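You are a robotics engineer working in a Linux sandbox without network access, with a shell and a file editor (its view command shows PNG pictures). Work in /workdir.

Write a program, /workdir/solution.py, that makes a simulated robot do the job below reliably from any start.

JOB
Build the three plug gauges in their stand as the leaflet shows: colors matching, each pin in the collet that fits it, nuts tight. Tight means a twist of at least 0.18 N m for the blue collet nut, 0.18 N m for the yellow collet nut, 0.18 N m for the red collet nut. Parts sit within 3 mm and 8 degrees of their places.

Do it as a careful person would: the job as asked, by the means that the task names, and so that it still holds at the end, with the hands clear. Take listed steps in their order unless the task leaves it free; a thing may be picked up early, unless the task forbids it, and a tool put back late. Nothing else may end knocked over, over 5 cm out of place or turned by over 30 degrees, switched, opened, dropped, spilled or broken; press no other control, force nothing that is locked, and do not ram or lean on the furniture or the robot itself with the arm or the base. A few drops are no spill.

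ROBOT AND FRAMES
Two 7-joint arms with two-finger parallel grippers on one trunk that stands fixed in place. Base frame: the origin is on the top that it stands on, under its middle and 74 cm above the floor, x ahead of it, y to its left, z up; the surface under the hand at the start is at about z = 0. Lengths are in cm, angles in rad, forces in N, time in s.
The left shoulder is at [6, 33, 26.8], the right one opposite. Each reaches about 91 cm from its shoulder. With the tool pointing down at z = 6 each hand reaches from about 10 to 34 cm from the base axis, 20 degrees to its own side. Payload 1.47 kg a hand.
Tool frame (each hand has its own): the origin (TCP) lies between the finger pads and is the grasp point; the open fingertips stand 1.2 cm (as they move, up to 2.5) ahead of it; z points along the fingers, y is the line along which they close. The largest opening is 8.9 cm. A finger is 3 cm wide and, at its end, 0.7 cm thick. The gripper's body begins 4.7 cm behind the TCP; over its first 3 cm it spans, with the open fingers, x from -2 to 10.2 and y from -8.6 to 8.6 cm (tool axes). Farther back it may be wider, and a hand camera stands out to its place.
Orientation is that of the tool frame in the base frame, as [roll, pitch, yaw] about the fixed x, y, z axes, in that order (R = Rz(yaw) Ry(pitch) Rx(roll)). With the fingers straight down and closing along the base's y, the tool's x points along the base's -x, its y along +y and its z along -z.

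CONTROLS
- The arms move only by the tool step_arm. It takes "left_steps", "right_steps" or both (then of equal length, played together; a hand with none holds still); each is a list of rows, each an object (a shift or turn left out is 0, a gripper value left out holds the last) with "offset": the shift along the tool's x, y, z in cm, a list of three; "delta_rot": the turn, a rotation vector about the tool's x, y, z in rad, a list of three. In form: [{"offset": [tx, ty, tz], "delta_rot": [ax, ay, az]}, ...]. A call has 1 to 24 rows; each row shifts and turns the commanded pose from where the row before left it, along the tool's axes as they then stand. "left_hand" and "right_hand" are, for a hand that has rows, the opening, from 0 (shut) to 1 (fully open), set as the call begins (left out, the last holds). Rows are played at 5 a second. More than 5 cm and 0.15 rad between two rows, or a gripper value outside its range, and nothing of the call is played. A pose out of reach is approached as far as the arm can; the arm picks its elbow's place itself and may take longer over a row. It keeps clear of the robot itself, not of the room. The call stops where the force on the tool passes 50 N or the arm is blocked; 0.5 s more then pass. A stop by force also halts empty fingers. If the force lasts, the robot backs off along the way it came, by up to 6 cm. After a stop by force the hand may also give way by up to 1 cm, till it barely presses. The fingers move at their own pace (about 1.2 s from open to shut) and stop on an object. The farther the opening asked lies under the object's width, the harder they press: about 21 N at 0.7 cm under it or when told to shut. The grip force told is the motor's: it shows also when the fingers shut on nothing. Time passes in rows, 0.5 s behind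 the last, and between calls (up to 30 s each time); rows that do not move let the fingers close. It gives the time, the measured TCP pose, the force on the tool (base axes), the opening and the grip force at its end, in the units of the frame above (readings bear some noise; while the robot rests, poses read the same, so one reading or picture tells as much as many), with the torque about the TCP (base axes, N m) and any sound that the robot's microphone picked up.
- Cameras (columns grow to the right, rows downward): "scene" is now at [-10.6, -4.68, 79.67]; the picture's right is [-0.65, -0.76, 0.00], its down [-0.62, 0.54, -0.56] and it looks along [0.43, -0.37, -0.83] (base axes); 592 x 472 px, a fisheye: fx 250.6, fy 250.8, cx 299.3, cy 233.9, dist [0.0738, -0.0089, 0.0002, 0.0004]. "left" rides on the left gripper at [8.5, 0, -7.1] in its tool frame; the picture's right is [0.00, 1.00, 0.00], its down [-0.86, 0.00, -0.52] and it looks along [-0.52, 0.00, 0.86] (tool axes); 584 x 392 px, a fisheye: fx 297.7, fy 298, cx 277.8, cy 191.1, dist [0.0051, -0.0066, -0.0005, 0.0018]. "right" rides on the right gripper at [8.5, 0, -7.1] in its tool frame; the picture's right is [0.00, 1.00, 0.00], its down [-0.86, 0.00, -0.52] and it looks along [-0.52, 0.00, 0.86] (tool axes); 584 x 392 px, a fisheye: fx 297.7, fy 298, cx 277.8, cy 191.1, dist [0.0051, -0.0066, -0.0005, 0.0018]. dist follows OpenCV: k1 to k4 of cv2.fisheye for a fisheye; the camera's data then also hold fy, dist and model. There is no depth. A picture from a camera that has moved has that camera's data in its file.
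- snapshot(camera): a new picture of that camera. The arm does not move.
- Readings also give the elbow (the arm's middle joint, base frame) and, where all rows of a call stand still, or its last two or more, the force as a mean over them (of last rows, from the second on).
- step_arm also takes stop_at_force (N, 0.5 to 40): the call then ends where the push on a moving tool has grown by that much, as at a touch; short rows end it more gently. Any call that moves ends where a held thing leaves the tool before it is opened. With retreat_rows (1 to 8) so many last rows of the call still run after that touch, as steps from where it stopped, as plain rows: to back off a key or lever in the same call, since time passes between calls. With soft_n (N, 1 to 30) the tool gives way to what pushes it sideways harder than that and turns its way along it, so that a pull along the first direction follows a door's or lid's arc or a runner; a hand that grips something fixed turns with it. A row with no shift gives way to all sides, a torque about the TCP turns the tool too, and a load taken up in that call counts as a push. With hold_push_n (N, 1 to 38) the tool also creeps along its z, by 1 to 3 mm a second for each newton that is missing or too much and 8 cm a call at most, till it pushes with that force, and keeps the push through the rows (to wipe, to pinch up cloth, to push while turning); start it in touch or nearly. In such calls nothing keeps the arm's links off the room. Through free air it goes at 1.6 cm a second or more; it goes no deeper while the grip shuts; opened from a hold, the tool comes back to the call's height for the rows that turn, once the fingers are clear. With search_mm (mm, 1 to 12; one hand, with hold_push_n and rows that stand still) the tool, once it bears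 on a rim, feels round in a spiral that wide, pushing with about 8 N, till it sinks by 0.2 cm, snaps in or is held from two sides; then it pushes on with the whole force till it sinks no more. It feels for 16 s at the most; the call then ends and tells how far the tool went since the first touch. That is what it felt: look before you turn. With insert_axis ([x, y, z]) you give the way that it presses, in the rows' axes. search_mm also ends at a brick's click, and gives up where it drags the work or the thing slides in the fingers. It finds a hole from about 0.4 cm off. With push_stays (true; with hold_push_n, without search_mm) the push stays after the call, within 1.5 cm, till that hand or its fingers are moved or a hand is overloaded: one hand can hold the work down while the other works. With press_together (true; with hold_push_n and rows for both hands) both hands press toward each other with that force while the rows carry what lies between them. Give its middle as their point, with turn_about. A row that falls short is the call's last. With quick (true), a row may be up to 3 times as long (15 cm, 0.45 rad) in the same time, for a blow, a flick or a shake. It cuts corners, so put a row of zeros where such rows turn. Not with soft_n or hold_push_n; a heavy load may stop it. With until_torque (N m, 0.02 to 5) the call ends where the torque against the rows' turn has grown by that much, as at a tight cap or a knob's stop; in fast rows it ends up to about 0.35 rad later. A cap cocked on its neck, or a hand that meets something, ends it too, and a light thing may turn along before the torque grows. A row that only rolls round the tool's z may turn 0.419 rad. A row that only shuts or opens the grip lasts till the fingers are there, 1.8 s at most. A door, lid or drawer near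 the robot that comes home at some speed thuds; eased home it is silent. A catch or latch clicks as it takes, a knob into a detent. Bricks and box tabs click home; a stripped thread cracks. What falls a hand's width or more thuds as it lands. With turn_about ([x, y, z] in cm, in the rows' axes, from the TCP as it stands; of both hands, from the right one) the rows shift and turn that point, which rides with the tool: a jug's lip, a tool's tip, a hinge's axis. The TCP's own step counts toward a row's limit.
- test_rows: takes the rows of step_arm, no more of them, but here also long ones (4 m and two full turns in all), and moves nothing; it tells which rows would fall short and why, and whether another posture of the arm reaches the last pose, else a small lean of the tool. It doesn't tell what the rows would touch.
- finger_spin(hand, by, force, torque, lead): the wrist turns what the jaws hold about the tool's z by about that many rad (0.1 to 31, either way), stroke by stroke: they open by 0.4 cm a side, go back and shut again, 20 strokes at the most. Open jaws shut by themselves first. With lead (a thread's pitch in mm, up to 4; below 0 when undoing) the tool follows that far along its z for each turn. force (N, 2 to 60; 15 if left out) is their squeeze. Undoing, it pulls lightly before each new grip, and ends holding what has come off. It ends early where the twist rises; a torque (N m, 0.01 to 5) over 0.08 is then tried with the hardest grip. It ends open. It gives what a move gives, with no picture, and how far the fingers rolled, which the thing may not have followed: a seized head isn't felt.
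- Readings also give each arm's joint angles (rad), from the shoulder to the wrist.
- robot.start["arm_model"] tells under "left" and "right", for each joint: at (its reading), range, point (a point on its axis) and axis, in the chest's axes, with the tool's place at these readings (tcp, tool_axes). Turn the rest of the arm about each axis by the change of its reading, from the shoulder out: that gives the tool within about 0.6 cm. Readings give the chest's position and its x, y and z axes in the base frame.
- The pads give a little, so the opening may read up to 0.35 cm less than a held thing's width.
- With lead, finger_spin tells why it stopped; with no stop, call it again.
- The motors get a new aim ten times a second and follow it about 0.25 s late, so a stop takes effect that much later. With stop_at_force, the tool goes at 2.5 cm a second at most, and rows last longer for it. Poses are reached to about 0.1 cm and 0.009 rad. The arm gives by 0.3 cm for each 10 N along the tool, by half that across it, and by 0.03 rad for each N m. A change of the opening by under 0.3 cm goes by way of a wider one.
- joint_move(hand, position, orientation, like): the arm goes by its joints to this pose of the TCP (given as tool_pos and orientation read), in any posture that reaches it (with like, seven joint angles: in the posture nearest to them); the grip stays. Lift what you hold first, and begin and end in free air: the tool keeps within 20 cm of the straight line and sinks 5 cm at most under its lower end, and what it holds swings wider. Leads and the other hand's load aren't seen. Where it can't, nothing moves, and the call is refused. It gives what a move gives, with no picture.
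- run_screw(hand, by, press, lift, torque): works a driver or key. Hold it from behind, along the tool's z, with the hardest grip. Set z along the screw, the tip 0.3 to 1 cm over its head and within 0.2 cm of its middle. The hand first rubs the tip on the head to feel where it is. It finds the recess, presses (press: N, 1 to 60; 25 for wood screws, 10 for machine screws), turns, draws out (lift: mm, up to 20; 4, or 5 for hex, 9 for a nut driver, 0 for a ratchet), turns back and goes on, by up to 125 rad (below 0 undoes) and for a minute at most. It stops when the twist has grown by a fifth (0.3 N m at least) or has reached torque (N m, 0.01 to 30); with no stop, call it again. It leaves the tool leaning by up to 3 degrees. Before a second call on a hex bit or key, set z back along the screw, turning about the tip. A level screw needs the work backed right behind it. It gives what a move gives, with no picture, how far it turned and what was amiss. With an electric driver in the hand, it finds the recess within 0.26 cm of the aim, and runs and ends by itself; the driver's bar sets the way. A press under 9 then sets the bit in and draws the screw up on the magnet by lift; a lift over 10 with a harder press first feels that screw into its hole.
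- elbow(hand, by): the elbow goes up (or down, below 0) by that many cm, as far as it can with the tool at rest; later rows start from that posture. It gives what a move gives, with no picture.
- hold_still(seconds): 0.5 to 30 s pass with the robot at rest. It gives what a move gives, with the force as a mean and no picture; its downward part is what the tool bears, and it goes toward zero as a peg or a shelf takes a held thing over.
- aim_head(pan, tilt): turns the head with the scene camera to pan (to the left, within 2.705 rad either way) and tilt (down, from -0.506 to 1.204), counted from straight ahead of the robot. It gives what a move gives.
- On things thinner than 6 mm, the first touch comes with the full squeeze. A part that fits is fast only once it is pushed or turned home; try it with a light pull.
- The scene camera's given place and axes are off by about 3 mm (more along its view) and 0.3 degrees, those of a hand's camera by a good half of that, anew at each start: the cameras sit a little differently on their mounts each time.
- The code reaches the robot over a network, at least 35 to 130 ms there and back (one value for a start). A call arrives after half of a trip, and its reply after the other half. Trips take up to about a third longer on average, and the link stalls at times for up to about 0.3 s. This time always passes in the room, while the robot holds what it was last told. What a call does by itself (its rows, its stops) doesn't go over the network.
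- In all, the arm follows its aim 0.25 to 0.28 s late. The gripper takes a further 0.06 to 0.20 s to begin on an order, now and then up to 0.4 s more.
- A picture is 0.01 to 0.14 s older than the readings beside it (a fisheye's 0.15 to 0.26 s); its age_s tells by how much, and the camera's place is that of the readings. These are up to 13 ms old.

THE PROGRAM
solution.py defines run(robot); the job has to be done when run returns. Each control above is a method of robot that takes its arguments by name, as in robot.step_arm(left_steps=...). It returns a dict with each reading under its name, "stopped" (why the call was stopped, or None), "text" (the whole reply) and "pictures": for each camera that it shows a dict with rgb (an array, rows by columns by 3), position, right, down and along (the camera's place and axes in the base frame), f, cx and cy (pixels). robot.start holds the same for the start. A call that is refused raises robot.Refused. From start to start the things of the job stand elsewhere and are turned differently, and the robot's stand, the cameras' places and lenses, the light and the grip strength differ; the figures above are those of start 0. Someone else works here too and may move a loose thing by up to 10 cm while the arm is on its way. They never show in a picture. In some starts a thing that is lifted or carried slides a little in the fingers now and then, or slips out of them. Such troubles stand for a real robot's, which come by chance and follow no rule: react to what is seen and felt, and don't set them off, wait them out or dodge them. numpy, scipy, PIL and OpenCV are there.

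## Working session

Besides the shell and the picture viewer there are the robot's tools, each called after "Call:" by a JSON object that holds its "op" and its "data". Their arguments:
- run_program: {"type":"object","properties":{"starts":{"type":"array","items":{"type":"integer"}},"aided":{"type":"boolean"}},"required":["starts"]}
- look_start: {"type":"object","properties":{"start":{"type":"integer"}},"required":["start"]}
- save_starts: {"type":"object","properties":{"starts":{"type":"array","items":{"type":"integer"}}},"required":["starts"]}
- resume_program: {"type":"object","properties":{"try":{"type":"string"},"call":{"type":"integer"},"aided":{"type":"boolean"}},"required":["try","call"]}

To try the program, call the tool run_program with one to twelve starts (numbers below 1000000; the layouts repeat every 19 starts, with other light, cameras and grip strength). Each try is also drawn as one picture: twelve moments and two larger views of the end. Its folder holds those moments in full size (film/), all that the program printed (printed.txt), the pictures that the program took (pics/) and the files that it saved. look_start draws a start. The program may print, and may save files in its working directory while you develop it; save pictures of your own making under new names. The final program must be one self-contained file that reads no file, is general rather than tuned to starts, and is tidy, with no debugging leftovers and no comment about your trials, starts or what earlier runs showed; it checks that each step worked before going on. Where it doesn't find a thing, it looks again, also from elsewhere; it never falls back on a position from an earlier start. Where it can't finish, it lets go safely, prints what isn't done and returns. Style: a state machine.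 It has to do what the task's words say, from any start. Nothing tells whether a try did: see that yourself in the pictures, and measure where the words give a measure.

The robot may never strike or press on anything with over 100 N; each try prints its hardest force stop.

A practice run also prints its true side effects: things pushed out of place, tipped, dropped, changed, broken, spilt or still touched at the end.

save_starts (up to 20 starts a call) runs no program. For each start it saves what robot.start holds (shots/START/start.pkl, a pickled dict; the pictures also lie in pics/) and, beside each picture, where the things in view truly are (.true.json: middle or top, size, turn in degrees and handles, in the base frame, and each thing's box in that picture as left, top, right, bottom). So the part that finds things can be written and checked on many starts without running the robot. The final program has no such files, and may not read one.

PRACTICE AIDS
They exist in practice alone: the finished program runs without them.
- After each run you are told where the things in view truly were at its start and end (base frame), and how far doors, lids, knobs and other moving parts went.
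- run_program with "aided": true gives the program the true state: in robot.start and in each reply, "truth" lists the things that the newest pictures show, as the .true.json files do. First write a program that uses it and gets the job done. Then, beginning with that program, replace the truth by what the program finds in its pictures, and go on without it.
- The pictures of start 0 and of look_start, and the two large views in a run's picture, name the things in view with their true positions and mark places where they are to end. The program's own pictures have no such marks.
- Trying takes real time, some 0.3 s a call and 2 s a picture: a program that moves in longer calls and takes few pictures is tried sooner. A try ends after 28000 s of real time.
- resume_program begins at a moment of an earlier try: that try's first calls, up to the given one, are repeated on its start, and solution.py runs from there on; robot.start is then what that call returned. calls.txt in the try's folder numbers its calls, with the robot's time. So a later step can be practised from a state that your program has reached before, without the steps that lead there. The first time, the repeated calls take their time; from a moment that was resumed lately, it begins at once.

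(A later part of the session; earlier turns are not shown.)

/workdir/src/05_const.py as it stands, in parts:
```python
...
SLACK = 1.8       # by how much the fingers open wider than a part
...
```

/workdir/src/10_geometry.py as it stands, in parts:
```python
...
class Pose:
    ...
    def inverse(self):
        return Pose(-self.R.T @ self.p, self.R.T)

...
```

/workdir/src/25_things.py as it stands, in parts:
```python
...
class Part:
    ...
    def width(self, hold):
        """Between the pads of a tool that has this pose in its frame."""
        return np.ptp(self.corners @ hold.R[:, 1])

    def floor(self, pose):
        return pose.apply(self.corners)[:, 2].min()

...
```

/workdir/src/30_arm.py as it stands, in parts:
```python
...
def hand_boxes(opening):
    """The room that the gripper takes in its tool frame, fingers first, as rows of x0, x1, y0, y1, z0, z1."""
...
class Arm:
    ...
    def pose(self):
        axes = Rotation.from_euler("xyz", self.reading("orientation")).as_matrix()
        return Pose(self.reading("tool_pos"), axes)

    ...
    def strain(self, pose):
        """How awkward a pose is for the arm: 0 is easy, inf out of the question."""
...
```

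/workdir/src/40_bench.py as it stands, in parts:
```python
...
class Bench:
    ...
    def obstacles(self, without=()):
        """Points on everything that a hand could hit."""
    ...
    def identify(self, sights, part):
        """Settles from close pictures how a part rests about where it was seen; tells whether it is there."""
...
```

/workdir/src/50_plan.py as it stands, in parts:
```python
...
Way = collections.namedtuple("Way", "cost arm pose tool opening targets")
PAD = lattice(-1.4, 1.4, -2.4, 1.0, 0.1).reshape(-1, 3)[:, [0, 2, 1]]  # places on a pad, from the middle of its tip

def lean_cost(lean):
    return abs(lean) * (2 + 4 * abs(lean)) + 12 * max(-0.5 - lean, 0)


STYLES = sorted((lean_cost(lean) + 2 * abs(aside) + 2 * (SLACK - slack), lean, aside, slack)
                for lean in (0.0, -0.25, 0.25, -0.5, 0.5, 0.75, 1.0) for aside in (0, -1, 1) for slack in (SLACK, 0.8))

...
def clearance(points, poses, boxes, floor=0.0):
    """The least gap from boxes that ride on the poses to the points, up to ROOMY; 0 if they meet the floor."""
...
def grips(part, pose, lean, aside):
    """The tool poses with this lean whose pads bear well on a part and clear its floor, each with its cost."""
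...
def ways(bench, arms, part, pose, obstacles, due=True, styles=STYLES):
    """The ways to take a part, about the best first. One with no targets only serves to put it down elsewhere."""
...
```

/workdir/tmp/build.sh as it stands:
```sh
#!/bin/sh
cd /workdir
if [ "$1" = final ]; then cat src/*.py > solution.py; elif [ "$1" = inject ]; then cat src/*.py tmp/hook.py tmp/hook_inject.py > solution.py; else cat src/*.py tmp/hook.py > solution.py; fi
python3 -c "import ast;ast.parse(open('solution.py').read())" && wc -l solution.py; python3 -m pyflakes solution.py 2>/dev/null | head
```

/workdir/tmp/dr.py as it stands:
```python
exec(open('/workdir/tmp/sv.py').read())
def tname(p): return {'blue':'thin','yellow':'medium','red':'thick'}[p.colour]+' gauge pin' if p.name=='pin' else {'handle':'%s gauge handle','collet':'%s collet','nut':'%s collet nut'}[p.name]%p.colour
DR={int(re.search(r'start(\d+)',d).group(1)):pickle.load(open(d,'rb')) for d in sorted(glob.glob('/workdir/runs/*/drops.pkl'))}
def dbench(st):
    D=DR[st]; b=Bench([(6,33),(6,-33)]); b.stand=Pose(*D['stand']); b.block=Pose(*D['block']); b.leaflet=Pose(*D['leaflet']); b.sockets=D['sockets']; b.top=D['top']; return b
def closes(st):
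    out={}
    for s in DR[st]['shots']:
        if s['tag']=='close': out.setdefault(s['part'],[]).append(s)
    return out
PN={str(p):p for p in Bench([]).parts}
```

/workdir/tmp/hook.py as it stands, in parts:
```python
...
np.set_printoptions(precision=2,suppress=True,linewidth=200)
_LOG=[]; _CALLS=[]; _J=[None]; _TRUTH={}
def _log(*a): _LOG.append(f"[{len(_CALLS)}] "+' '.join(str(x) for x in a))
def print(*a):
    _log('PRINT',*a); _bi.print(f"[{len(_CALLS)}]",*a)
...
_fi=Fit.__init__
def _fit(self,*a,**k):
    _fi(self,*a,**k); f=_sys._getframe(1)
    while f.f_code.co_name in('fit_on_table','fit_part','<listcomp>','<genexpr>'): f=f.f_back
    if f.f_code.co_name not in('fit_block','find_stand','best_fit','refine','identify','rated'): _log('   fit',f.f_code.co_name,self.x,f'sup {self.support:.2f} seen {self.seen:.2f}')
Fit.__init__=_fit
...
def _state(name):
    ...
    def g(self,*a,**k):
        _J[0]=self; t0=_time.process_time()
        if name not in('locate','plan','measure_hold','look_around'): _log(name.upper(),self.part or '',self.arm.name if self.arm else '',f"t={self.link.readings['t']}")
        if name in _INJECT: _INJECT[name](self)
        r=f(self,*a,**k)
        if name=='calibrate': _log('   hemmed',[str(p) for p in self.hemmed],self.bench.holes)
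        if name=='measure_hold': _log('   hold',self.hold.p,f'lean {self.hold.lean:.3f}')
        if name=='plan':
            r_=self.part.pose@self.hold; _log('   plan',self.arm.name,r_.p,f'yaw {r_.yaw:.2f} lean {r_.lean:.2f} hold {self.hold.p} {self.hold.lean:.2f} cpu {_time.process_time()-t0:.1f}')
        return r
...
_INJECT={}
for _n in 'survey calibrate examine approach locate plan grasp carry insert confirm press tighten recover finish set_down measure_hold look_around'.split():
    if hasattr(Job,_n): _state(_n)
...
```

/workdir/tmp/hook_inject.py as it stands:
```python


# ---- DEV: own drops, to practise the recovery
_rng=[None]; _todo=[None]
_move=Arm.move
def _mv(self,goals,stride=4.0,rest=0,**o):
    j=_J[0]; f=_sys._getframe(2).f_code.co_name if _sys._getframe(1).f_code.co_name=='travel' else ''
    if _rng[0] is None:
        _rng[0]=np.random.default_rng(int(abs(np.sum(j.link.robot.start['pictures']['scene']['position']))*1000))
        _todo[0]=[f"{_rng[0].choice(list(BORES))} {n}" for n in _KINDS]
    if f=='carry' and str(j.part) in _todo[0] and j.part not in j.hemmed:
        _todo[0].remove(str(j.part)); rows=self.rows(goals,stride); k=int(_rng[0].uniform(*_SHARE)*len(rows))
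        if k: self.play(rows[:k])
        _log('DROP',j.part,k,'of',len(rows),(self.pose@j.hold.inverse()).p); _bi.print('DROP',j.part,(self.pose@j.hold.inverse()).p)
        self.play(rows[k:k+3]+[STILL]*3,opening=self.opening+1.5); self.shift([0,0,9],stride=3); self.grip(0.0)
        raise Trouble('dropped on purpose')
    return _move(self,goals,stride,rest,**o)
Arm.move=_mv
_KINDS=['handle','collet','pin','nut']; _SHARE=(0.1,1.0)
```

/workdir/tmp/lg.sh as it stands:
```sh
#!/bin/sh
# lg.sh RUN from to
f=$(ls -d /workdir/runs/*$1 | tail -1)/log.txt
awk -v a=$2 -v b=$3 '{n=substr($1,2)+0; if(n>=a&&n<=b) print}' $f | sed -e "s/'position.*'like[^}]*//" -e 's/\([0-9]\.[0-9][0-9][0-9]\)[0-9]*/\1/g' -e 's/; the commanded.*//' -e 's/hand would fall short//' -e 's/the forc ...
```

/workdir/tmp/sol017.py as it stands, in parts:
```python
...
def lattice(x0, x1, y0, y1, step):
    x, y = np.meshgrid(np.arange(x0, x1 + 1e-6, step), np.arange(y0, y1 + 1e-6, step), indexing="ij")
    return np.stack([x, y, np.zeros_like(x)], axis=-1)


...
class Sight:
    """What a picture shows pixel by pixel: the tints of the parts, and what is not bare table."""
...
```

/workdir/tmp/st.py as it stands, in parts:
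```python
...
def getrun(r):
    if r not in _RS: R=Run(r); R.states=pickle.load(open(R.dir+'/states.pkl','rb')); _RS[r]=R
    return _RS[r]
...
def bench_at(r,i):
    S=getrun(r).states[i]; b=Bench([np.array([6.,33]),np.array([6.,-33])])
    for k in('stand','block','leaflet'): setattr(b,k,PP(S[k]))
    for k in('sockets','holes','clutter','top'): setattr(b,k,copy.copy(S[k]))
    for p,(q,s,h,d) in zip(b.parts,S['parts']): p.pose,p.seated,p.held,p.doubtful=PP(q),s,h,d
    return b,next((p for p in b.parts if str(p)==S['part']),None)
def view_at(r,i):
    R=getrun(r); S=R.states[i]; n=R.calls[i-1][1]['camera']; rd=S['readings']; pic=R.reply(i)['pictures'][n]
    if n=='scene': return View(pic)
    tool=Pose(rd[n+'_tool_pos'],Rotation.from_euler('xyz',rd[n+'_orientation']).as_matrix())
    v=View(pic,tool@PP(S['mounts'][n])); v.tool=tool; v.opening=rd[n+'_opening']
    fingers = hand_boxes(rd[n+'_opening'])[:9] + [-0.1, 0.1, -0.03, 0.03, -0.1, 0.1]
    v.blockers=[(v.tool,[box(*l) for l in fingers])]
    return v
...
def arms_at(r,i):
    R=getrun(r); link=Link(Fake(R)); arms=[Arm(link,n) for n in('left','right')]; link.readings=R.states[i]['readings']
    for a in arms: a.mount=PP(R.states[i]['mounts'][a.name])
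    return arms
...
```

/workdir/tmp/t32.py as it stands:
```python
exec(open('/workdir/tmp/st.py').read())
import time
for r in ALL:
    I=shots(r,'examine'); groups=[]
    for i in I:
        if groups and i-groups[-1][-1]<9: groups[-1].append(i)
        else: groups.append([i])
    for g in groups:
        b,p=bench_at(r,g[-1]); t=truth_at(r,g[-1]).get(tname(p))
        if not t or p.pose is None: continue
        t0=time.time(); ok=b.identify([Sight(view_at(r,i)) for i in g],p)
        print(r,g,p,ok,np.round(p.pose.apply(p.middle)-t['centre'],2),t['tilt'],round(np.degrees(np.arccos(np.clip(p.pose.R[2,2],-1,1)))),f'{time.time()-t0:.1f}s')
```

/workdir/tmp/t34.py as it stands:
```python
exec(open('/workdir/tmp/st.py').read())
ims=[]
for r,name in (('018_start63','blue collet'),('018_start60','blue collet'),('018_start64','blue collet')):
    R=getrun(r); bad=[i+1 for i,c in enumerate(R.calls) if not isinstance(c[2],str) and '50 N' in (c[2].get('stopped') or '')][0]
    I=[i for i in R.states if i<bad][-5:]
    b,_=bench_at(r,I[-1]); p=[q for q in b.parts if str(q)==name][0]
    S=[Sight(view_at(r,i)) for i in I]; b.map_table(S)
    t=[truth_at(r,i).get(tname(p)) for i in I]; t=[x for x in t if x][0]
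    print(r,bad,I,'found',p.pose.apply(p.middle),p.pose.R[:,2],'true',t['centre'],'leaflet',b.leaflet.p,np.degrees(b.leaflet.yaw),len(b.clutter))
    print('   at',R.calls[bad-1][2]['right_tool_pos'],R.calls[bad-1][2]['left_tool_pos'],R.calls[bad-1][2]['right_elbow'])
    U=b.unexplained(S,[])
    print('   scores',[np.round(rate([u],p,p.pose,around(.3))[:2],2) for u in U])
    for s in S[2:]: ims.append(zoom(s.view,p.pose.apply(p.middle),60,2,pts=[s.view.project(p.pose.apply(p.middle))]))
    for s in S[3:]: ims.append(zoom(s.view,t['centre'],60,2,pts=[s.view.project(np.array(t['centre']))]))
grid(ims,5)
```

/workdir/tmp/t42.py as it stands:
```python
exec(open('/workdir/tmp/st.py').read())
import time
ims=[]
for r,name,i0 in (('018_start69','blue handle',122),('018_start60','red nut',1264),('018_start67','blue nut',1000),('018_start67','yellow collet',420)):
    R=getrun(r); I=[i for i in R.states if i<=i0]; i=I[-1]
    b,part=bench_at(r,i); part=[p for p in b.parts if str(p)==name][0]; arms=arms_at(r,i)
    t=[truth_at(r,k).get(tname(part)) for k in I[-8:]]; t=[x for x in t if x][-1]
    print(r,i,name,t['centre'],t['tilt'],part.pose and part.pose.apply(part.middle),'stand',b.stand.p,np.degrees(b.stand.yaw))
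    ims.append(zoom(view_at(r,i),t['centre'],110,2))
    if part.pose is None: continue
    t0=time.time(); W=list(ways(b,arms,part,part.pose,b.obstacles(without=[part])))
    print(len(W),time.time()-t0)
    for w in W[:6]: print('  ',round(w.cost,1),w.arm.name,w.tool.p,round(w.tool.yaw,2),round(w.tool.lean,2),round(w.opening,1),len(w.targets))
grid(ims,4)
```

View /workdir/tmp/a.png

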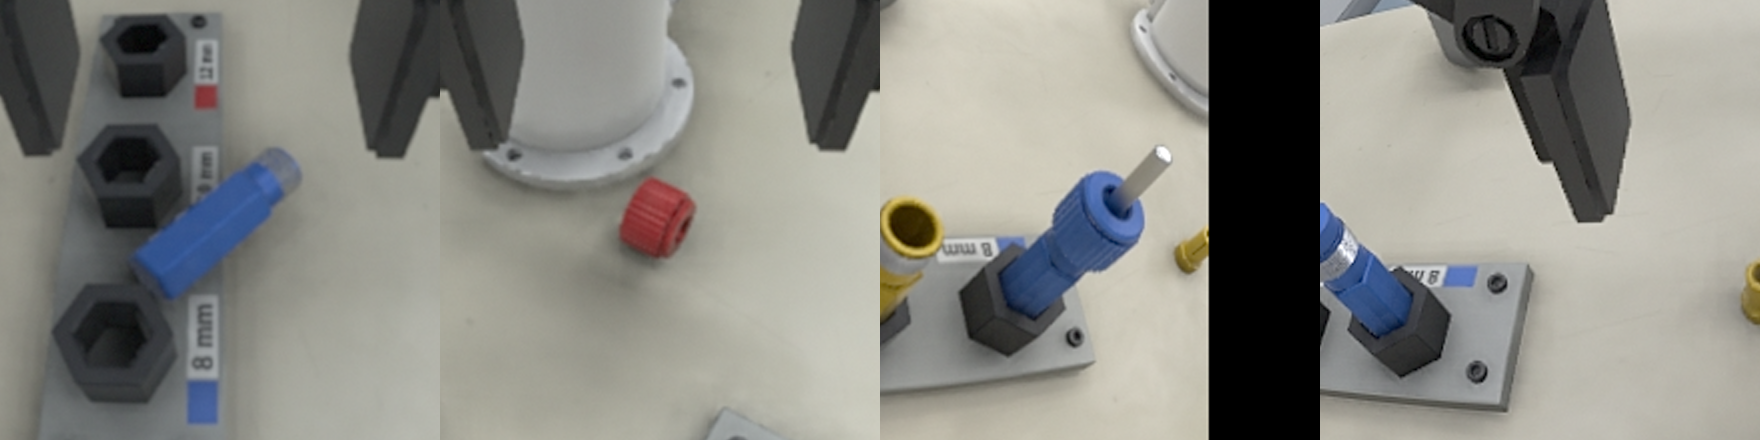

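```bash
cd /workdir; W=200 tmp/lg.sh 018_start60 1241 1350 | head -50; python3 - <<'E'
exec(open('/workdir/tmp/st.py').read())
R=getrun('018_start60')
for i in (1243,1244,1245,1250):
    print(i,R.calls[i-1][0],R.calls[i-1][2]['text'][:500] if R.calls[i-1][0]=='test_rows' else '')
E
```

```text
[1241]    true [11.4, -24.8, 1.6] -180.0 tilt 90 
[1241]    identify True [ 11.63 -24.81   1.99] yaw 104 tilt 115
[1241] APPROACH red nut right t=1862.3
[1242]    test right : row 4 (row 4: the arm would meet the robot's body; short by 6.8 cm and 0.0 rad; another posture of th
[1243]    test right : row 4 (row 4: the arm would meet the robot's body; short by 6.8 cm and 0.0 rad; another posture of th
[1244]    test right : row 4 (row 4: the arm would meet the robot's body; short by 6.5 cm and 0.0 rad; another posture of th
[1245]    test right : row 4 (row 4: the arm would meet the robot's body; short by 6.5 cm and 0.0 rad; another posture of th
[1249]    test left : row 10, 11, 12 (row 10: the arm would meet the other arm; short by 0.8 cm and 0.017 rad; no clear post
[1250]    test left : row 10, 11, 12 (row 10: the arm would meet the other arm; short by 0.8 cm and 0.017 rad; no clear post
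[1251]    test left : row 11, 12 (row 11: the arm would meet the other arm; short by 14.4 cm and 0.0 rad; no clear posture r
[1252]    test left : row 10, 11 (row 10: the arm would meet the other arm; short by 14.3 cm and 0.0 rad; no clear posture r
[1253]    test right : row 8 (row 8: the arm would meet the robot's body; short by 7.4 cm and 0.0 rad; no clear posture reac
[1254]    test right : row 8 (row 8: the arm would meet the robot's body; short by 7.5 cm and 0.0 rad; no clear posture reac
[1255]    test right : row 8 (row 8: the arm would meet the robot's body; short by 7.4 cm and 0.0 rad; no clear posture reac
[1256]    test right : row 8 (row 8: the arm would meet the robot's body; short by 7.4 cm and 0.0 rad; no clear posture reac
[1257]    test left : row 12, 13 (row 12: the arm would meet the other arm; short by 14.0 cm and 0.0 rad; no clear posture r
[1258]    test left : row 11, 12 (row 11: the arm would meet the other arm; short by 13.9 cm and 0.0 rad; no clear posture r
[1259]    test left : row 12, 13 (row 12: the arm would meet the other arm; short by 14.0 cm and 0.0 rad; no clear posture r
[1260]    test left : row 11, 12 (row 11: the arm would meet the other arm; short by 13.9 cm and 0.0 rad; no clear posture r
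[1261]    test left : row 12, 13 (row 12: the arm would meet the other arm; short by 14.0 cm and 0.0 rad; no clear posture r
[1262]    test left : row 11, 12 (row 11: the arm would meet the other arm; short by 13.7 cm and 0.0 rad; no clear posture r
[1263]    test left : row 11, 12 (row 11: the arm would meet the other arm; short by 13.9 cm and 0.0 rad; no clear posture r
[1264]    test left : row 10, 11 (row 10: the arm would meet the other arm; short by 13.9 cm and 0.0 rad; no clear posture r
[1264]    plan left [ 11.19 -23.33   1.26] yaw -2.90 lean 3.11 hold [ 0.07 -0.02  2.82] -0.02 cpu 1.7
[1264] PRINT make_room (red nut): no arm can take it
[1264] RECOVER red nut left t=1869.2
[1265] SURVEY red nut left t=1873.2
[1320] EXAMINE red nut left t=1947.6
[1322]    step_arm {'right_hand': 0.674} [15.66, -22.33, 16.97] F [-0.6, 0.2, 0.5] o 5.98 0.0  {'stops so far': '10, the hardest at 50 N'}
[1324]    true [11.4, -24.8, 1.6] -180.0 tilt 90 
[1326]    step_arm {'right_hand': 0.674} [8.89, -20.5, 16.94] F [-0.1, 0.0, 0.0] o 5.98 0.0  {'stops so far': '10, the hardest at 50 N'}
[1328]    true [11.4, -24.8, 1.6] -180.0 tilt 90 
[1328]    identify True [ 11.43 -24.78   1.58] yaw 89 tilt 90
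[1328] APPROACH red nut right t=1961.6
[1330]    test right : row 7 (row 7: the arm would meet the robot's body; short by 0.0 cm and 0.384 rad; another posture of 
[1332]    step_arm {'right_hand': 0.556} [11.54, -23.73, 14.81] F [1.1, 0.2, 0.7] o 4.99 0.0  {'stops so far': '10, the hardest at 50 N'}
[1332]    plan right [ 11.45 -23.86   3.  ] yaw -1.58 lean -0.50 hold [0.   1.42 2.03] 1.07 cpu 0.7
[1334]    true [11.4, -24.8, 1.6] -180.0 tilt 90 
[1334]    refine 0.778 [ 11.42 -24.85   1.58] yaw 90 tilt 90
[1337]    true [11.4, -24.8, 1.6] -180.0 tilt 90 
[1337]    refine 0.777 [ 11.45 -24.93   1.58] yaw 90 tilt 90
[1337] GRASP red nut right t=1972.1
[1343]    step_arm {'stop_at_force': 6} [11.43, -23.83, 7.88] F [-0.1, -0.1, 0.8] o 4.99 0.0  {'stops so far': '10, the hardest at 50 N'}
[1344] PRINT grasp (red nut): the right arm did not get there (out of reach)
[1344] RECOVER red nut right t=1978.2
[1345] SURVEY red nut right t=1980.5
1243 test_rows right hand would fall short: row 4 (row 4: the arm would meet the robot's body; short by 6.8 cm and 0.0 rad; another posture of the arm reaches the last pose)
1244 test_rows right hand would fall short: row 4 (row 4: the arm would meet the robot's body; short by 6.5 cm and 0.0 rad; another posture of the arm reaches the last pose)
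1245 test_rows right hand would fall short: row 4 (row 4: the arm would meet the robot's body; short by 6.5 cm and 0.0 rad; another posture of the arm reaches the last pose)
1250 test_rows left hand would fall short: row 10, 11, 12 (row 10: the arm would meet the other arm; short by 0.8 cm and 0.017 rad; no clear posture reaches the last pose from here; it does with the tool turned by [-0.454, -0.105, 0.244] rad about the base axes)
```

```bash
cd /workdir; python3 - <<'E'
def sub(f,a,b,n=1):
    s=open(f).read(); assert s.count(a)==n,(f,a,s.count(a)); open(f,'w').write(s.replace(a,b))
P='src/50_plan.py'
sub(P,'PAD = lattice(-1.4, 1.4, -2.4, 1.0, 0.1).reshape(-1, 3)[:, [0, 2, 1]]  # places on a pad, from the middle of its tip',
 'PAD = lattice(-2.2, 2.2, -2.4, 1.0, 0.1).reshape(-1, 3)[:, [0, 2, 1]]  # on and beside a pad, from the middle of its tip')
sub(P,'''STYLES = sorted((lean_cost(lean) + 2 * abs(aside) + 2 * (SLACK - slack), lean, aside, slack)
                for lean in (0.0, -0.25, 0.25, -0.5, 0.5, 0.75, 1.0) for aside in (0, -1, 1) for slack in (SLACK, 0.8))''',
'''STYLES = sorted((lean_cost(lean) + abs(aside) + aside ** 2 + 2 * (SLACK - slack), lean, aside, slack)
                for lean in (0.0, -0.25, 0.25, -0.5, 0.5, 0.75, 1.0) for aside in (0, -1, 1, -2.2, 2.2)
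                for slack in (SLACK, 0.8))''')
E
python3 tmp/t42.py; cat tmp/t22.py tmp/t23.py | head -60
```

```text
018_start69 122 blue handle [22.5, -2.7, 2.4] 90 [22.64 -2.68  2.39] stand [26.502 -4.976  0.   ] -0.29327460242959585
0 1.3979401588439941
018_start60 1241 red nut [11.4, -24.8, 1.6] 90 [ 11.32 -24.92   1.11] stand [21.5   -5.001  0.   ] 0.04866982986833427
192 10.213887453079224
   3.5 left [ 11.594 -24.646   2.89 ] -2.36 -0.25 5.0 4
   3.6 left [ 11.514 -24.584   2.89 ] -2.09 -0.25 4.9 4
   5.5 left [ 11.594 -24.646   2.89 ] -2.36 -0.25 4.0 4
   5.6 left [ 11.656 -24.726   2.89 ] -2.62 -0.25 4.9 4
   5.6 left [ 11.514 -24.584   2.89 ] -2.09 -0.25 3.9 4
   5.7 left [ 11.42  -24.545   2.89 ] -1.83 -0.25 4.9 4
018_start67 997 blue nut [26.5, 3.0, 9.5] 0 [26.548  3.061  9.416] stand [26.496 -4.979  0.   ] -0.03466591189090518
5028 23.614738941192627
   0.8 right [26.548  3.061 11.145] 3.14 0.0 4.9 4
   0.9 right [26.548  3.061 11.145] -2.88 0.0 4.9 4
   0.9 right [26.548  3.061 11.144] 2.88 0.0 5.0 4
   1.0 right [26.548  3.061 11.144] -2.62 0.0 5.0 4
   1.0 right [26.548  3.061 11.145] -0.0 0.0 4.9 4
   1.0 right [26.548  3.061 11.145] 2.62 0.0 4.9 4
018_start67 417 yellow collet [22.4, 10.2, 4.6] 179 [24.    20.     1.478] stand [26.496 -4.979  0.   ] -0.03466591189090518
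1966 18.378979206085205
   35.2 left [24.045 20.     3.091] 3.14 -0.5 3.9 0
   35.3 left [24.044 20.012  3.091] -2.88 -0.5 3.9 0
   35.3 left [24.044 19.988  3.091] 2.88 -0.5 3.9 0
   35.4 left [24.039 20.023  3.091] -2.62 -0.5 3.9 0
   35.4 left [24.039 19.977  3.091] 2.62 -0.5 3.9 0
   35.5 left [24.032 20.032  3.091] -2.36 -0.5 3.9 0
exec(open('/workdir/tmp/dr.py').read())
import time
_r=Bench.guesses
for st in SETS:
    V=load(st)[:5]; T=L[st%19]; t0=time.time()
    S=[Sight(v) for v in V]
    b=Bench([(6,33),(6,-33)]); b.map_table(S); t1=time.time()-t0
    P=[p for p in b.parts if p.name!='pin']
    e=[np.nan if p.pose is None else np.linalg.norm(p.pose.apply(p.middle)[:2]-T[tname(p)]['centre'][:2]) for p in P]
    U=b.unexplained(S,[])
    sc=[np.nan if p.pose is None else rate(U,p,p.pose,around(.5))[0] for p in P]
    print(st,np.round(e,1),np.round(sc,2),''.join('D' if p.doubtful else '.' for p in P),len(b.clutter),f'{t1:.1f}s',[len(b.spots(U,t)) for t in(*BORES,'steel')])
exec(open('/workdir/tmp/dr.py').read())
import time
ims=[]; LOG=[]
_f=fit_part
def fit_part(v,p,pose,fr):
    r=_f(v,p,pose,fr); LOG.append((r[1],r[0])); return r
rng=np.random.default_rng(0)
for st in DR:
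    for n,S in closes(st).items():
        b=dbench(st); p=[q for q in b.parts if str(q)==n][0]; t=S[-1]['truth'][tname(p)]
        V=[mkview(s) for s in S]; SS=[Sight(v) for v in V]; LOG.clear()
        p.pose=Pose(np.array(t['centre'])-p.middle+rng.uniform(-.5,.5,3)); t0=time.time()
        ok=b.identify(SS,p); dt=time.time()-t0
        U=b.unexplained(SS,[])
        sc=sorted([(s+rate(U,p,q,around(.1))[0],s,q) for s,q in LOG],key=lambda a:-a[0])
        other=[a for a in sc if a[2].R[:,2]@sc[0][2].R[:,2]<.7 and not(p.name=='pin' and a[2].R[:,2]@sc[0][2].R[:,2]<-.7)]
        mv=np.linalg.norm(np.subtract(S[0]['truth'][tname(p)]['centre'],t['centre']))
        print(st,f'{n:14}',len(V),ok,np.round(p.pose.apply(p.middle)-t['centre'],2),'tilt',t['tilt'],round(np.degrees(np.arccos(np.clip(p.pose.R[2,2],-1,1)))),'best',sc and np.round(sc[0][:2],2),'other',other and np.round(other[0][:2],2),f'moved {mv:.1f} {dt:.1f}s')
        v=V[-1]; pts=v.project(p.pose.apply(p.shape.edges(p.pose.local(v.pose.p))[0][::2]))
        im=zoom(v,t['centre'],half=55,sc=2,gamma=.8,pts=pts if ok else None); cv2.putText(im,f"{st} {n} {t['tilt']}",(2,12),0,.45,(0,255,0),1); ims.append(im)
grid(ims,8)
```

```bash
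cd /workdir; cat > tmp/t43.py <<'E'
exec(open('/workdir/tmp/st.py').read())
r='018_start69'; b,part=bench_at(r,122); arms=arms_at(r,122)
print(b.identify([Sight(view_at(r,i)) for i in (113,118,122)],part), part.pose.p, part.floor(part.pose))
ob=b.obstacles(without=[part])
for aside in (0,1,-1,2.2,-2.2):
    for c,tool in grips(part,part.pose,0,aside):
        h=part.pose.inverse()@tool; o=min(part.width(h)+.8,8.9)
        print(aside,round(c,1),tool.p,round(tool.yaw,2),round(o,1),[round(clearance(ob,[tool],hand_boxes(o)[k:k+1],part.floor(part.pose)),2) for k in range(12)],[a.strain(tool) for a in arms])
W=list(ways(b,arms,part,part.pose,ob)); print(len(W))
for w in W[:6]: print('  ',round(w.cost,1),w.arm.name,w.tool.p,round(w.tool.yaw,2),round(w.tool.lean,2),round(w.opening,1),len(w.targets))
E
python3 tmp/t43.py | sed 's/np.float64//g'
```

```text
True [25.429  0.118  2.39 ] 1.1999999999999997
0 0.0 [22.034 -3.132  3.88 ] -2.38 3.5 [(2.0), (2.0), (2.0), (2.0), (0.0), (0.0), (0.84), (2.0), (2.0), (2.0), (2.0), (2.0)] [0.0, 0.0]
0 3.0 [22.468 -2.717  2.873] -0.81 8.9 [(2.0), (2.0), (2.0), (2.0), (0.0), (0.0), (1.06), (2.0), (2.0), (2.0), (2.0), (2.0)] [inf, 0.0]
0 0.0 [22.034 -3.132  3.88 ] 0.76 3.5 [(0.0), (0.0), (0.84), (2.0), (2.0), (2.0), (2.0), (2.0), (2.0), (2.0), (2.0), (2.0)] [0.0, inf]
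0 3.0 [22.468 -2.717  2.873] 2.33 8.9 [(0.0), (0.0), (1.06), (2.0), (2.0), (2.0), (2.0), (2.0), (2.0), (2.0), (2.0), (2.0)] [0.0, 0.0]
1 0.0 [21.312 -3.823  3.88 ] -2.38 3.5 [(2.0), (2.0), (2.0), (2.0), (0.24), (0.0), (0.84), (2.0), (2.0), (2.0), (2.0), (2.0)] [0.0, 0.0]
1 3.0 [23.159 -3.439  2.873] -0.81 8.9 [(2.0), (2.0), (2.0), (2.0), (0.0), (0.0), (1.06), (2.0), (2.0), (2.0), (2.0), (2.0)] [inf, 0.0]
1 0.0 [22.757 -2.44   3.88 ] 0.76 3.5 [(0.0), (0.0), (0.84), (2.0), (2.0), (2.0), (2.0), (2.0), (2.0), (2.0), (2.0), (2.0)] [0.0, inf]
1 3.0 [21.776 -1.995  2.873] 2.33 8.9 [(0.0), (0.0), (1.06), (2.0), (2.0), (2.0), (2.0), (2.0), (2.0), (2.0), (2.0), (2.0)] [0.0, 0.0]
-1 0.0 [22.757 -2.44   3.88 ] -2.38 3.5 [(2.0), (2.0), (2.0), (2.0), (0.0), (0.0), (0.84), (2.0), (2.0), (2.0), (2.0), (2.0)] [0.0, 0.0]
-1 3.0 [21.776 -1.995  2.873] -0.81 8.9 [(2.0), (2.0), (2.0), (2.0), (0.0), (0.0), (1.06), (2.0), (2.0), (2.0), (2.0), (2.0)] [inf, 0.0]
-1 0.0 [21.312 -3.823  3.88 ] 0.76 3.5 [(0.24), (0.0), (0.84), (2.0), (2.0), (2.0), (2.0), (2.0), (2.0), (2.0), (2.0), (2.0)] [0.0, inf]
-1 3.0 [23.159 -3.439  2.873] 2.33 8.9 [(0.0), (0.0), (1.06), (2.0), (2.0), (2.0), (2.0), (2.0), (2.0), (2.0), (2.0), (2.0)] [0.0, 0.0]
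2.2 0.4 [20.734 -4.377  3.88 ] -2.38 3.5 [(2.0), (2.0), (2.0), (2.0), (0.64), (0.49), (0.84), (2.0), (2.0), (2.0), (2.0), (2.0)] [0.0, 0.0]
2.2 3.8 [23.436 -3.728  2.873] -0.81 8.9 [(2.0), (2.0), (2.0), (2.0), (0.09), (0.0), (1.06), (2.0), (2.0), (2.0), (2.0), (2.0)] [inf, 0.0]
2.2 0.0 [23.624 -1.611  3.88 ] 0.76 3.5 [(0.0), (0.0), (0.84), (2.0), (1.82), (1.82), (1.84), (2.0), (2.0), (2.0), (2.0), (2.0)] [0.0, inf]
2.2 3.8 [21.5   -1.706  2.873] 2.33 8.9 [(0.0), (0.0), (1.06), (2.0), (2.0), (2.0), (2.0), (2.0), (2.0), (2.0), (2.0), (2.0)] [0.0, 0.0]
-2.2 0.0 [23.624 -1.611  3.88 ] -2.38 3.5 [(1.82), (1.82), (1.84), (2.0), (0.0), (0.0), (0.84), (2.0), (2.0), (2.0), (2.0), (2.0)] [0.0, 0.0]
-2.2 3.8 [21.5   -1.706  2.873] -0.81 8.9 [(2.0), (2.0), (2.0), (2.0), (0.0), (0.0), (1.06), (2.0), (2.0), (2.0), (2.0), (2.0)] [inf, 0.0]
-2.2 0.4 [20.734 -4.377  3.88 ] 0.76 3.5 [(0.64), (0.49), (0.84), (2.0), (2.0), (2.0), (2.0), (2.0), (2.0), (2.0), (2.0), (2.0)] [0.0, inf]
-2.2 3.8 [23.436 -3.728  2.873] 2.33 8.9 [(0.09), (0.0), (1.06), (2.0), (2.0), (2.0), (2.0), (2.0), (2.0), (2.0), (2.0), (2.0)] [0.0, 0.0]
14
   34.3 right [20.734 -4.377  3.88 ] -2.38 0.0 4.5 0
   34.9 left [20.734 -4.377  3.88 ] 0.76 0.0 4.5 0
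   34.9 left [20.734 -4.377  3.88 ] -2.38 0.0 4.5 0
   35.0 right [20.734 -4.377  3.88 ] -2.38 0.0 3.5 0
   35.5 left [20.734 -4.377  3.88 ] 0.76 0.0 3.5 0
   35.6 left [20.734 -4.377  3.88 ] -2.38 0.0 3.5 0
```

```bash
cd /workdir; (python3 tmp/t22.py > tmp/o22.txt 2>&1 &) ; python3 tmp/t34.py 2>&1 | cut -c1-200; sleep 45; cat tmp/o22.txt | cut -c1-170
```

```text
018_start63 280 [261, 263, 265, 269, 275] found [27.2   -2.68   0.956] [-0.993  0.     0.122] true [27.1, -2.7, 1.0] leaflet [55.2 -2.4  0. ] 4.0 3653
   at [62.71, -33.14, 17.84] [30.88, 43.61, 36.09] [22.32, -20.35, 48.24]
   scores [array([0.95, 0.8 ]), array([0., 0.]), array([0., 0.]), array([1.  , 0.88]), array([0.98, 0.93])]
018_start60 187 [161, 167, 170, 179, 183] found [28.72  -0.4    1.435] [0. 0. 1.] true [28.8, -0.6, 1.5] leaflet [-5.2 43.6  0. ] 36.0 6125
   at [31.16, -43.33, 35.99] [20.2, 3.72, 8.41] [-2.98, -30.15, 54.89]
   scores [array([1.  , 0.88]), array([0.02, 0.02]), array([0., 0.]), array([0., 0.]), array([0., 0.])]
018_start64 277 [258, 260, 262, 266, 272] found [18.8    4.92   0.956] [0.993 0.    0.122] true [18.7, 4.8, 1.0] leaflet [60.4  2.   0. ] -0.0 3936
   at [67.66, -32.87, 17.24] [30.86, 43.6, 36.32] [26.21, -37.77, 48.39]
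   scores [array([0.96, 0.76]), array([0., 0.]), array([0., 0.]), array([0.98, 0.82]), array([0.99, 0.83])]
```

```bash
cd /workdir; sleep 20; cat tmp/o22.txt | cut -c1-170; pgrep -f t22; python3 tmp/t32.py 2>&1 | tail -30 | cut -c1-170
```

```text
5496
018_start64 [1123, 1127, 1132] yellow nut True [-0.04 -0.05 -0.02] 90 90 1.3s
018_start64 [1195, 1199] yellow nut True [-0.02 -0.02 -0.02] 90 90 1.0s
018_start64 [1261, 1265] yellow nut True [-0.03 -0.1  -0.02] 90 90 1.1s
018_start64 [1327, 1331] yellow nut True [-0.05 -0.02 -0.02] 90 90 1.1s
018_start64 [1393, 1397] yellow nut True [-0.   -0.04 -0.02] 90 90 0.8s
018_start64 [1459, 1463] yellow nut True [-0.05 -0.04 -0.02] 90 90 0.8s
018_start64 [1525, 1529] yellow nut True [-0.02 -0.05 -0.02] 90 90 0.8s
018_start64 [1591] yellow nut True [-0.01 -0.04 -0.02] 90 90 0.5s
018_start67 [155, 160, 164] yellow handle True [-0.05  0.02 -0.01] 90 90 2.7s
018_start67 [201, 205, 210] yellow handle True [ 0.06 -0.02 -0.01] 90 90 3.0s
018_start67 [375, 380, 384] yellow collet True [ 0.03 -0.03 -0.06] 180 180 1.2s
018_start67 [458, 462, 467] yellow collet True [ 0.04 -0.04 -0.06] 180 180 1.7s
018_start67 [497, 501, 506] yellow collet True [ 0.01 -0.   -0.06] 180 180 1.4s
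018_start67 [662, 666, 671] yellow collet True [-0.05 -0.03 -0.06] 180 180 1.3s
018_start67 [702, 706, 711] yellow collet True [ 0.06  0.02 -0.06] 180 180 1.5s
018_start67 [924, 929, 933] blue nut True [-0.01  0.03 -0.09] 0 0 1.8s
018_start69 [113, 118, 122] blue handle True [-0.03 -0.02 -0.01] 90 90 2.3s
018_start69 [184, 189, 193] blue handle True [-0.02 -0.   -0.01] 90 90 2.4s
018_start69 [255, 260, 264] blue handle True [-0.01  0.   -0.01] 90 90 2.5s
018_start69 [327, 332, 336] blue handle True [ 0.02 -0.01 -0.01] 90 90 2.5s
018_start69 [399, 404, 408] blue handle True [-0.01 -0.02 -0.01] 90 90 2.2s
018_start69 [470, 475, 479] blue handle True [-0.01 -0.03 -0.01] 90 90 2.2s
018_start69 [541, 546, 550] blue handle True [-0.   -0.04 -0.01] 90 90 2.0s
018_start69 [613, 618, 622] blue handle True [-0.02 -0.02 -0.01] 90 90 2.0s
018_start69 [685, 690] blue handle True [-0.04 -0.01 -0.01] 90 90 1.6s
018_start69 [952, 956, 961] red collet True [ 0.   -0.02 -0.04] 83 83 1.3s
018_start69 [990, 994, 999] red collet True [-0.01  0.02  0.06] 83 83 1.3s
018_start69 [1047, 1051, 1056] red collet True [ 0.02 -0.04 -0.06] 0 0 1.2s
018_start69 [1292, 1296, 1301] red nut True [-0.03 -0.03 -0.09] 180 180 1.6s
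018_start69 [1331, 1335, 1340] red nut True [-0.03  0.05 -0.02] 90 90 1.2s
```

```bash
cd /workdir; cat tmp/o22.txt | cut -c1-170; cat tmp/t32.py | head -20; python3 - <<'E'
s=open('/workdir/tmp/hook.py').read()
s=s.replace("set_down measure_hold look_around'.split()","set_down make_room measure_hold look_around'.split()")
s=s.replace("        if name=='plan':\n","        if name=='plan' and r:\n")
s=s.replace("'refine','identify','rated'","'refine','identify','rated','measure_hold'")
s=s.replace("""_log('   hold',self.hold.p,f'lean {self.hold.lean:.3f}')""","""_log('   hold',self.hold.p,f'lean {self.hold.lean:.3f}',np.array(_SUP[-8:]))""")
s=s.replace("    _fi(self,*a,**k); f=_sys._getframe(1)\n","    _fi(self,*a,**k); f=_sys._getframe(1); _SUP.append(self.support)\n").replace("_LOG=[];","_LOG=[]; _SUP=[];")
open('/workdir/tmp/hook.py','w').write(s)
E
tmp/build.sh inject
```

```text
0 [0.3 0.3 0.1 0.2 0.3 0.2 0.2 0.2 0.3] [0.92 0.93 0.96 0.99 0.97 0.98 0.98 0.94 0.96] ......... 3966 5.5s [6, 3, 4, 1]
1 [0.3 0.2 0.2 0.1 0.2 0.1 0.3 0.2 0.1] [0.77 0.78 0.73 0.84 0.88 0.85 0.96 0.81 0.88] ......... 4210 6.5s [9, 3, 4, 4]
11 [0.2 0.3 0.4 0.2 0.1 0.1 0.1 0.2 0.2] [0.9  0.8  0.89 0.89 0.89 0.99 0.88 0.75 0.8 ] ......... 3942 6.0s [6, 3, 4, 5]
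14 [0.3 0.2 0.3 0.3 0.3 0.3 0.4 0.2 0.2] [0.92 0.84 0.97 0.91 0.84 0.95 0.95 0.88 0.89] ......... 3766 6.2s [7, 3, 4, 3]
21 [0.2 0.2 0.2 0.  0.1 0.1 0.  0.1 0.1] [0.9  0.93 0.94 0.93 0.9  0.94 0.99 0.96 0.97] ......... 4583 5.3s [5, 3, 4, 3]
22 [0.2 0.2 0.5 0.1 0.  0.1 0.1 0.1 0. ] [0.81 0.9  0.74 0.94 0.78 0.83 0.95 0.88 0.95] .......D. 3776 6.5s [6, 3, 4, 3]
24 [0.2 0.4 0.4 0.3 0.3 0.3 0.3 0.3 0.2] [0.96 0.87 0.83 0.93 0.76 0.92 0.9  0.82 0.91] ......... 4869 6.1s [7, 3, 4, 4]
26 [0.1 0.2 0.3 0.1 0.2 0.1 0.2 0.2 0.3] [0.93 0.81 0.97 0.93 0.87 0.89 0.96 0.86 0.87] ......... 3868 7.2s [4, 3, 4, 3]
29 [0.1 0.2 0.1 0.2 0.1 0.1 0.2 0.  0.3] [0.97 0.84 0.94 0.97 0.91 0.98 0.95 0.9  0.88] ......... 3897 5.9s [5, 3, 4, 2]
32 [0.2 0.2 0.2 0.1 0.1 0.2 0.3 0.2 0. ] [0.97 0.87 0.94 0.97 0.9  0.97 0.94 0.93 0.97] ......... 3642 6.7s [5, 3, 4, 2]
34 [0.3 0.1 0.1 0.1 0.1 0.2 0.2 0.1 0.1] [0.86 0.91 0.95 0.96 0.92 0.97 0.93 0.96 0.99] ......... 3885 6.3s [5, 3, 4, 3]
4 [0.2 0.4 0.4 0.2 0.2 0.3 0.3 0.2 0.2] [0.96 0.93 0.89 0.96 0.9  0.96 0.96 0.92 0.97] ......... 3696 6.2s [7, 3, 4, 3]
6 [0.1 0.1 0.1 0.1 0.1 0.2 0.3 0.2 0.3] [0.83 0.81 0.89 0.72 0.87 0.88 0.82 0.8  0.78] .......D. 3645 7.0s [7, 4, 4, 3]
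8 [0.2 0.2 0.2 0.1 0.1 0.1 0.2 0.1 0.3] [1.   0.96 0.96 0.98 0.96 0.97 0.93 0.95 0.99] ......... 3847 6.2s [5, 3, 4, 3]
12 [0.1 0.6 0.1 0.1 0.1 0.1 0.1 0.1 0. ] [0.92 0.83 0.94 0.96 0.88 0.92 0.94 0.86 0.92] ......... 3925 8.0s [8, 3, 4, 4]
16 [0.  0.2 0.2 0.1 0.2 0.1 0.2 0.  0. ] [0.91 0.88 0.94 0.96 0.92 0.95 0.97 0.9  0.94] ......... 4704 6.6s [4, 3, 4, 2]
18 [0.2 0.1 0.1 0.2 0.1 0.  0.4 0.3 0.1] [0.96 0.91 0.94 0.96 0.94 0.96 0.86 0.82 0.86] ......... 3857 6.3s [5, 3, 4, 3]
28 [0.1 0.4 0.4 0.3 0.3 0.2 0.1 0.2 0.1] [0.9  0.75 0.8  0.85 0.78 0.84 0.85 0.84 0.89] ......... 3614 6.7s [4, 3, 4, 3]
36 [0.2 0.1 0.1 0.3 0.1 0.  0.2 0.1 0.1] [0.92 0.9  0.9  0.98 0.9  0.94 0.97 0.92 0.94] ......... 4280 7.7s [5, 3, 4, 4]
exec(open('/workdir/tmp/st.py').read())
import time
for r in ALL:
    I=shots(r,'examine'); groups=[]
    for i in I:
        if groups and i-groups[-1][-1]<9: groups[-1].append(i)
        else: groups.append([i])
    for g in groups:
        b,p=bench_at(r,g[-1]); t=truth_at(r,g[-1]).get(tname(p))
        if not t or p.pose is None: continue
        t0=time.time(); ok=b.identify([Sight(view_at(r,i)) for i in g],p)
        print(r,g,p,ok,np.round(p.pose.apply(p.middle)-t['centre'],2),t['tilt'],round(np.degrees(np.arccos(np.clip(p.pose.R[2,2],-1,1)))),f'{time.time()-t0:.1f}s')
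1941 solution.py
```

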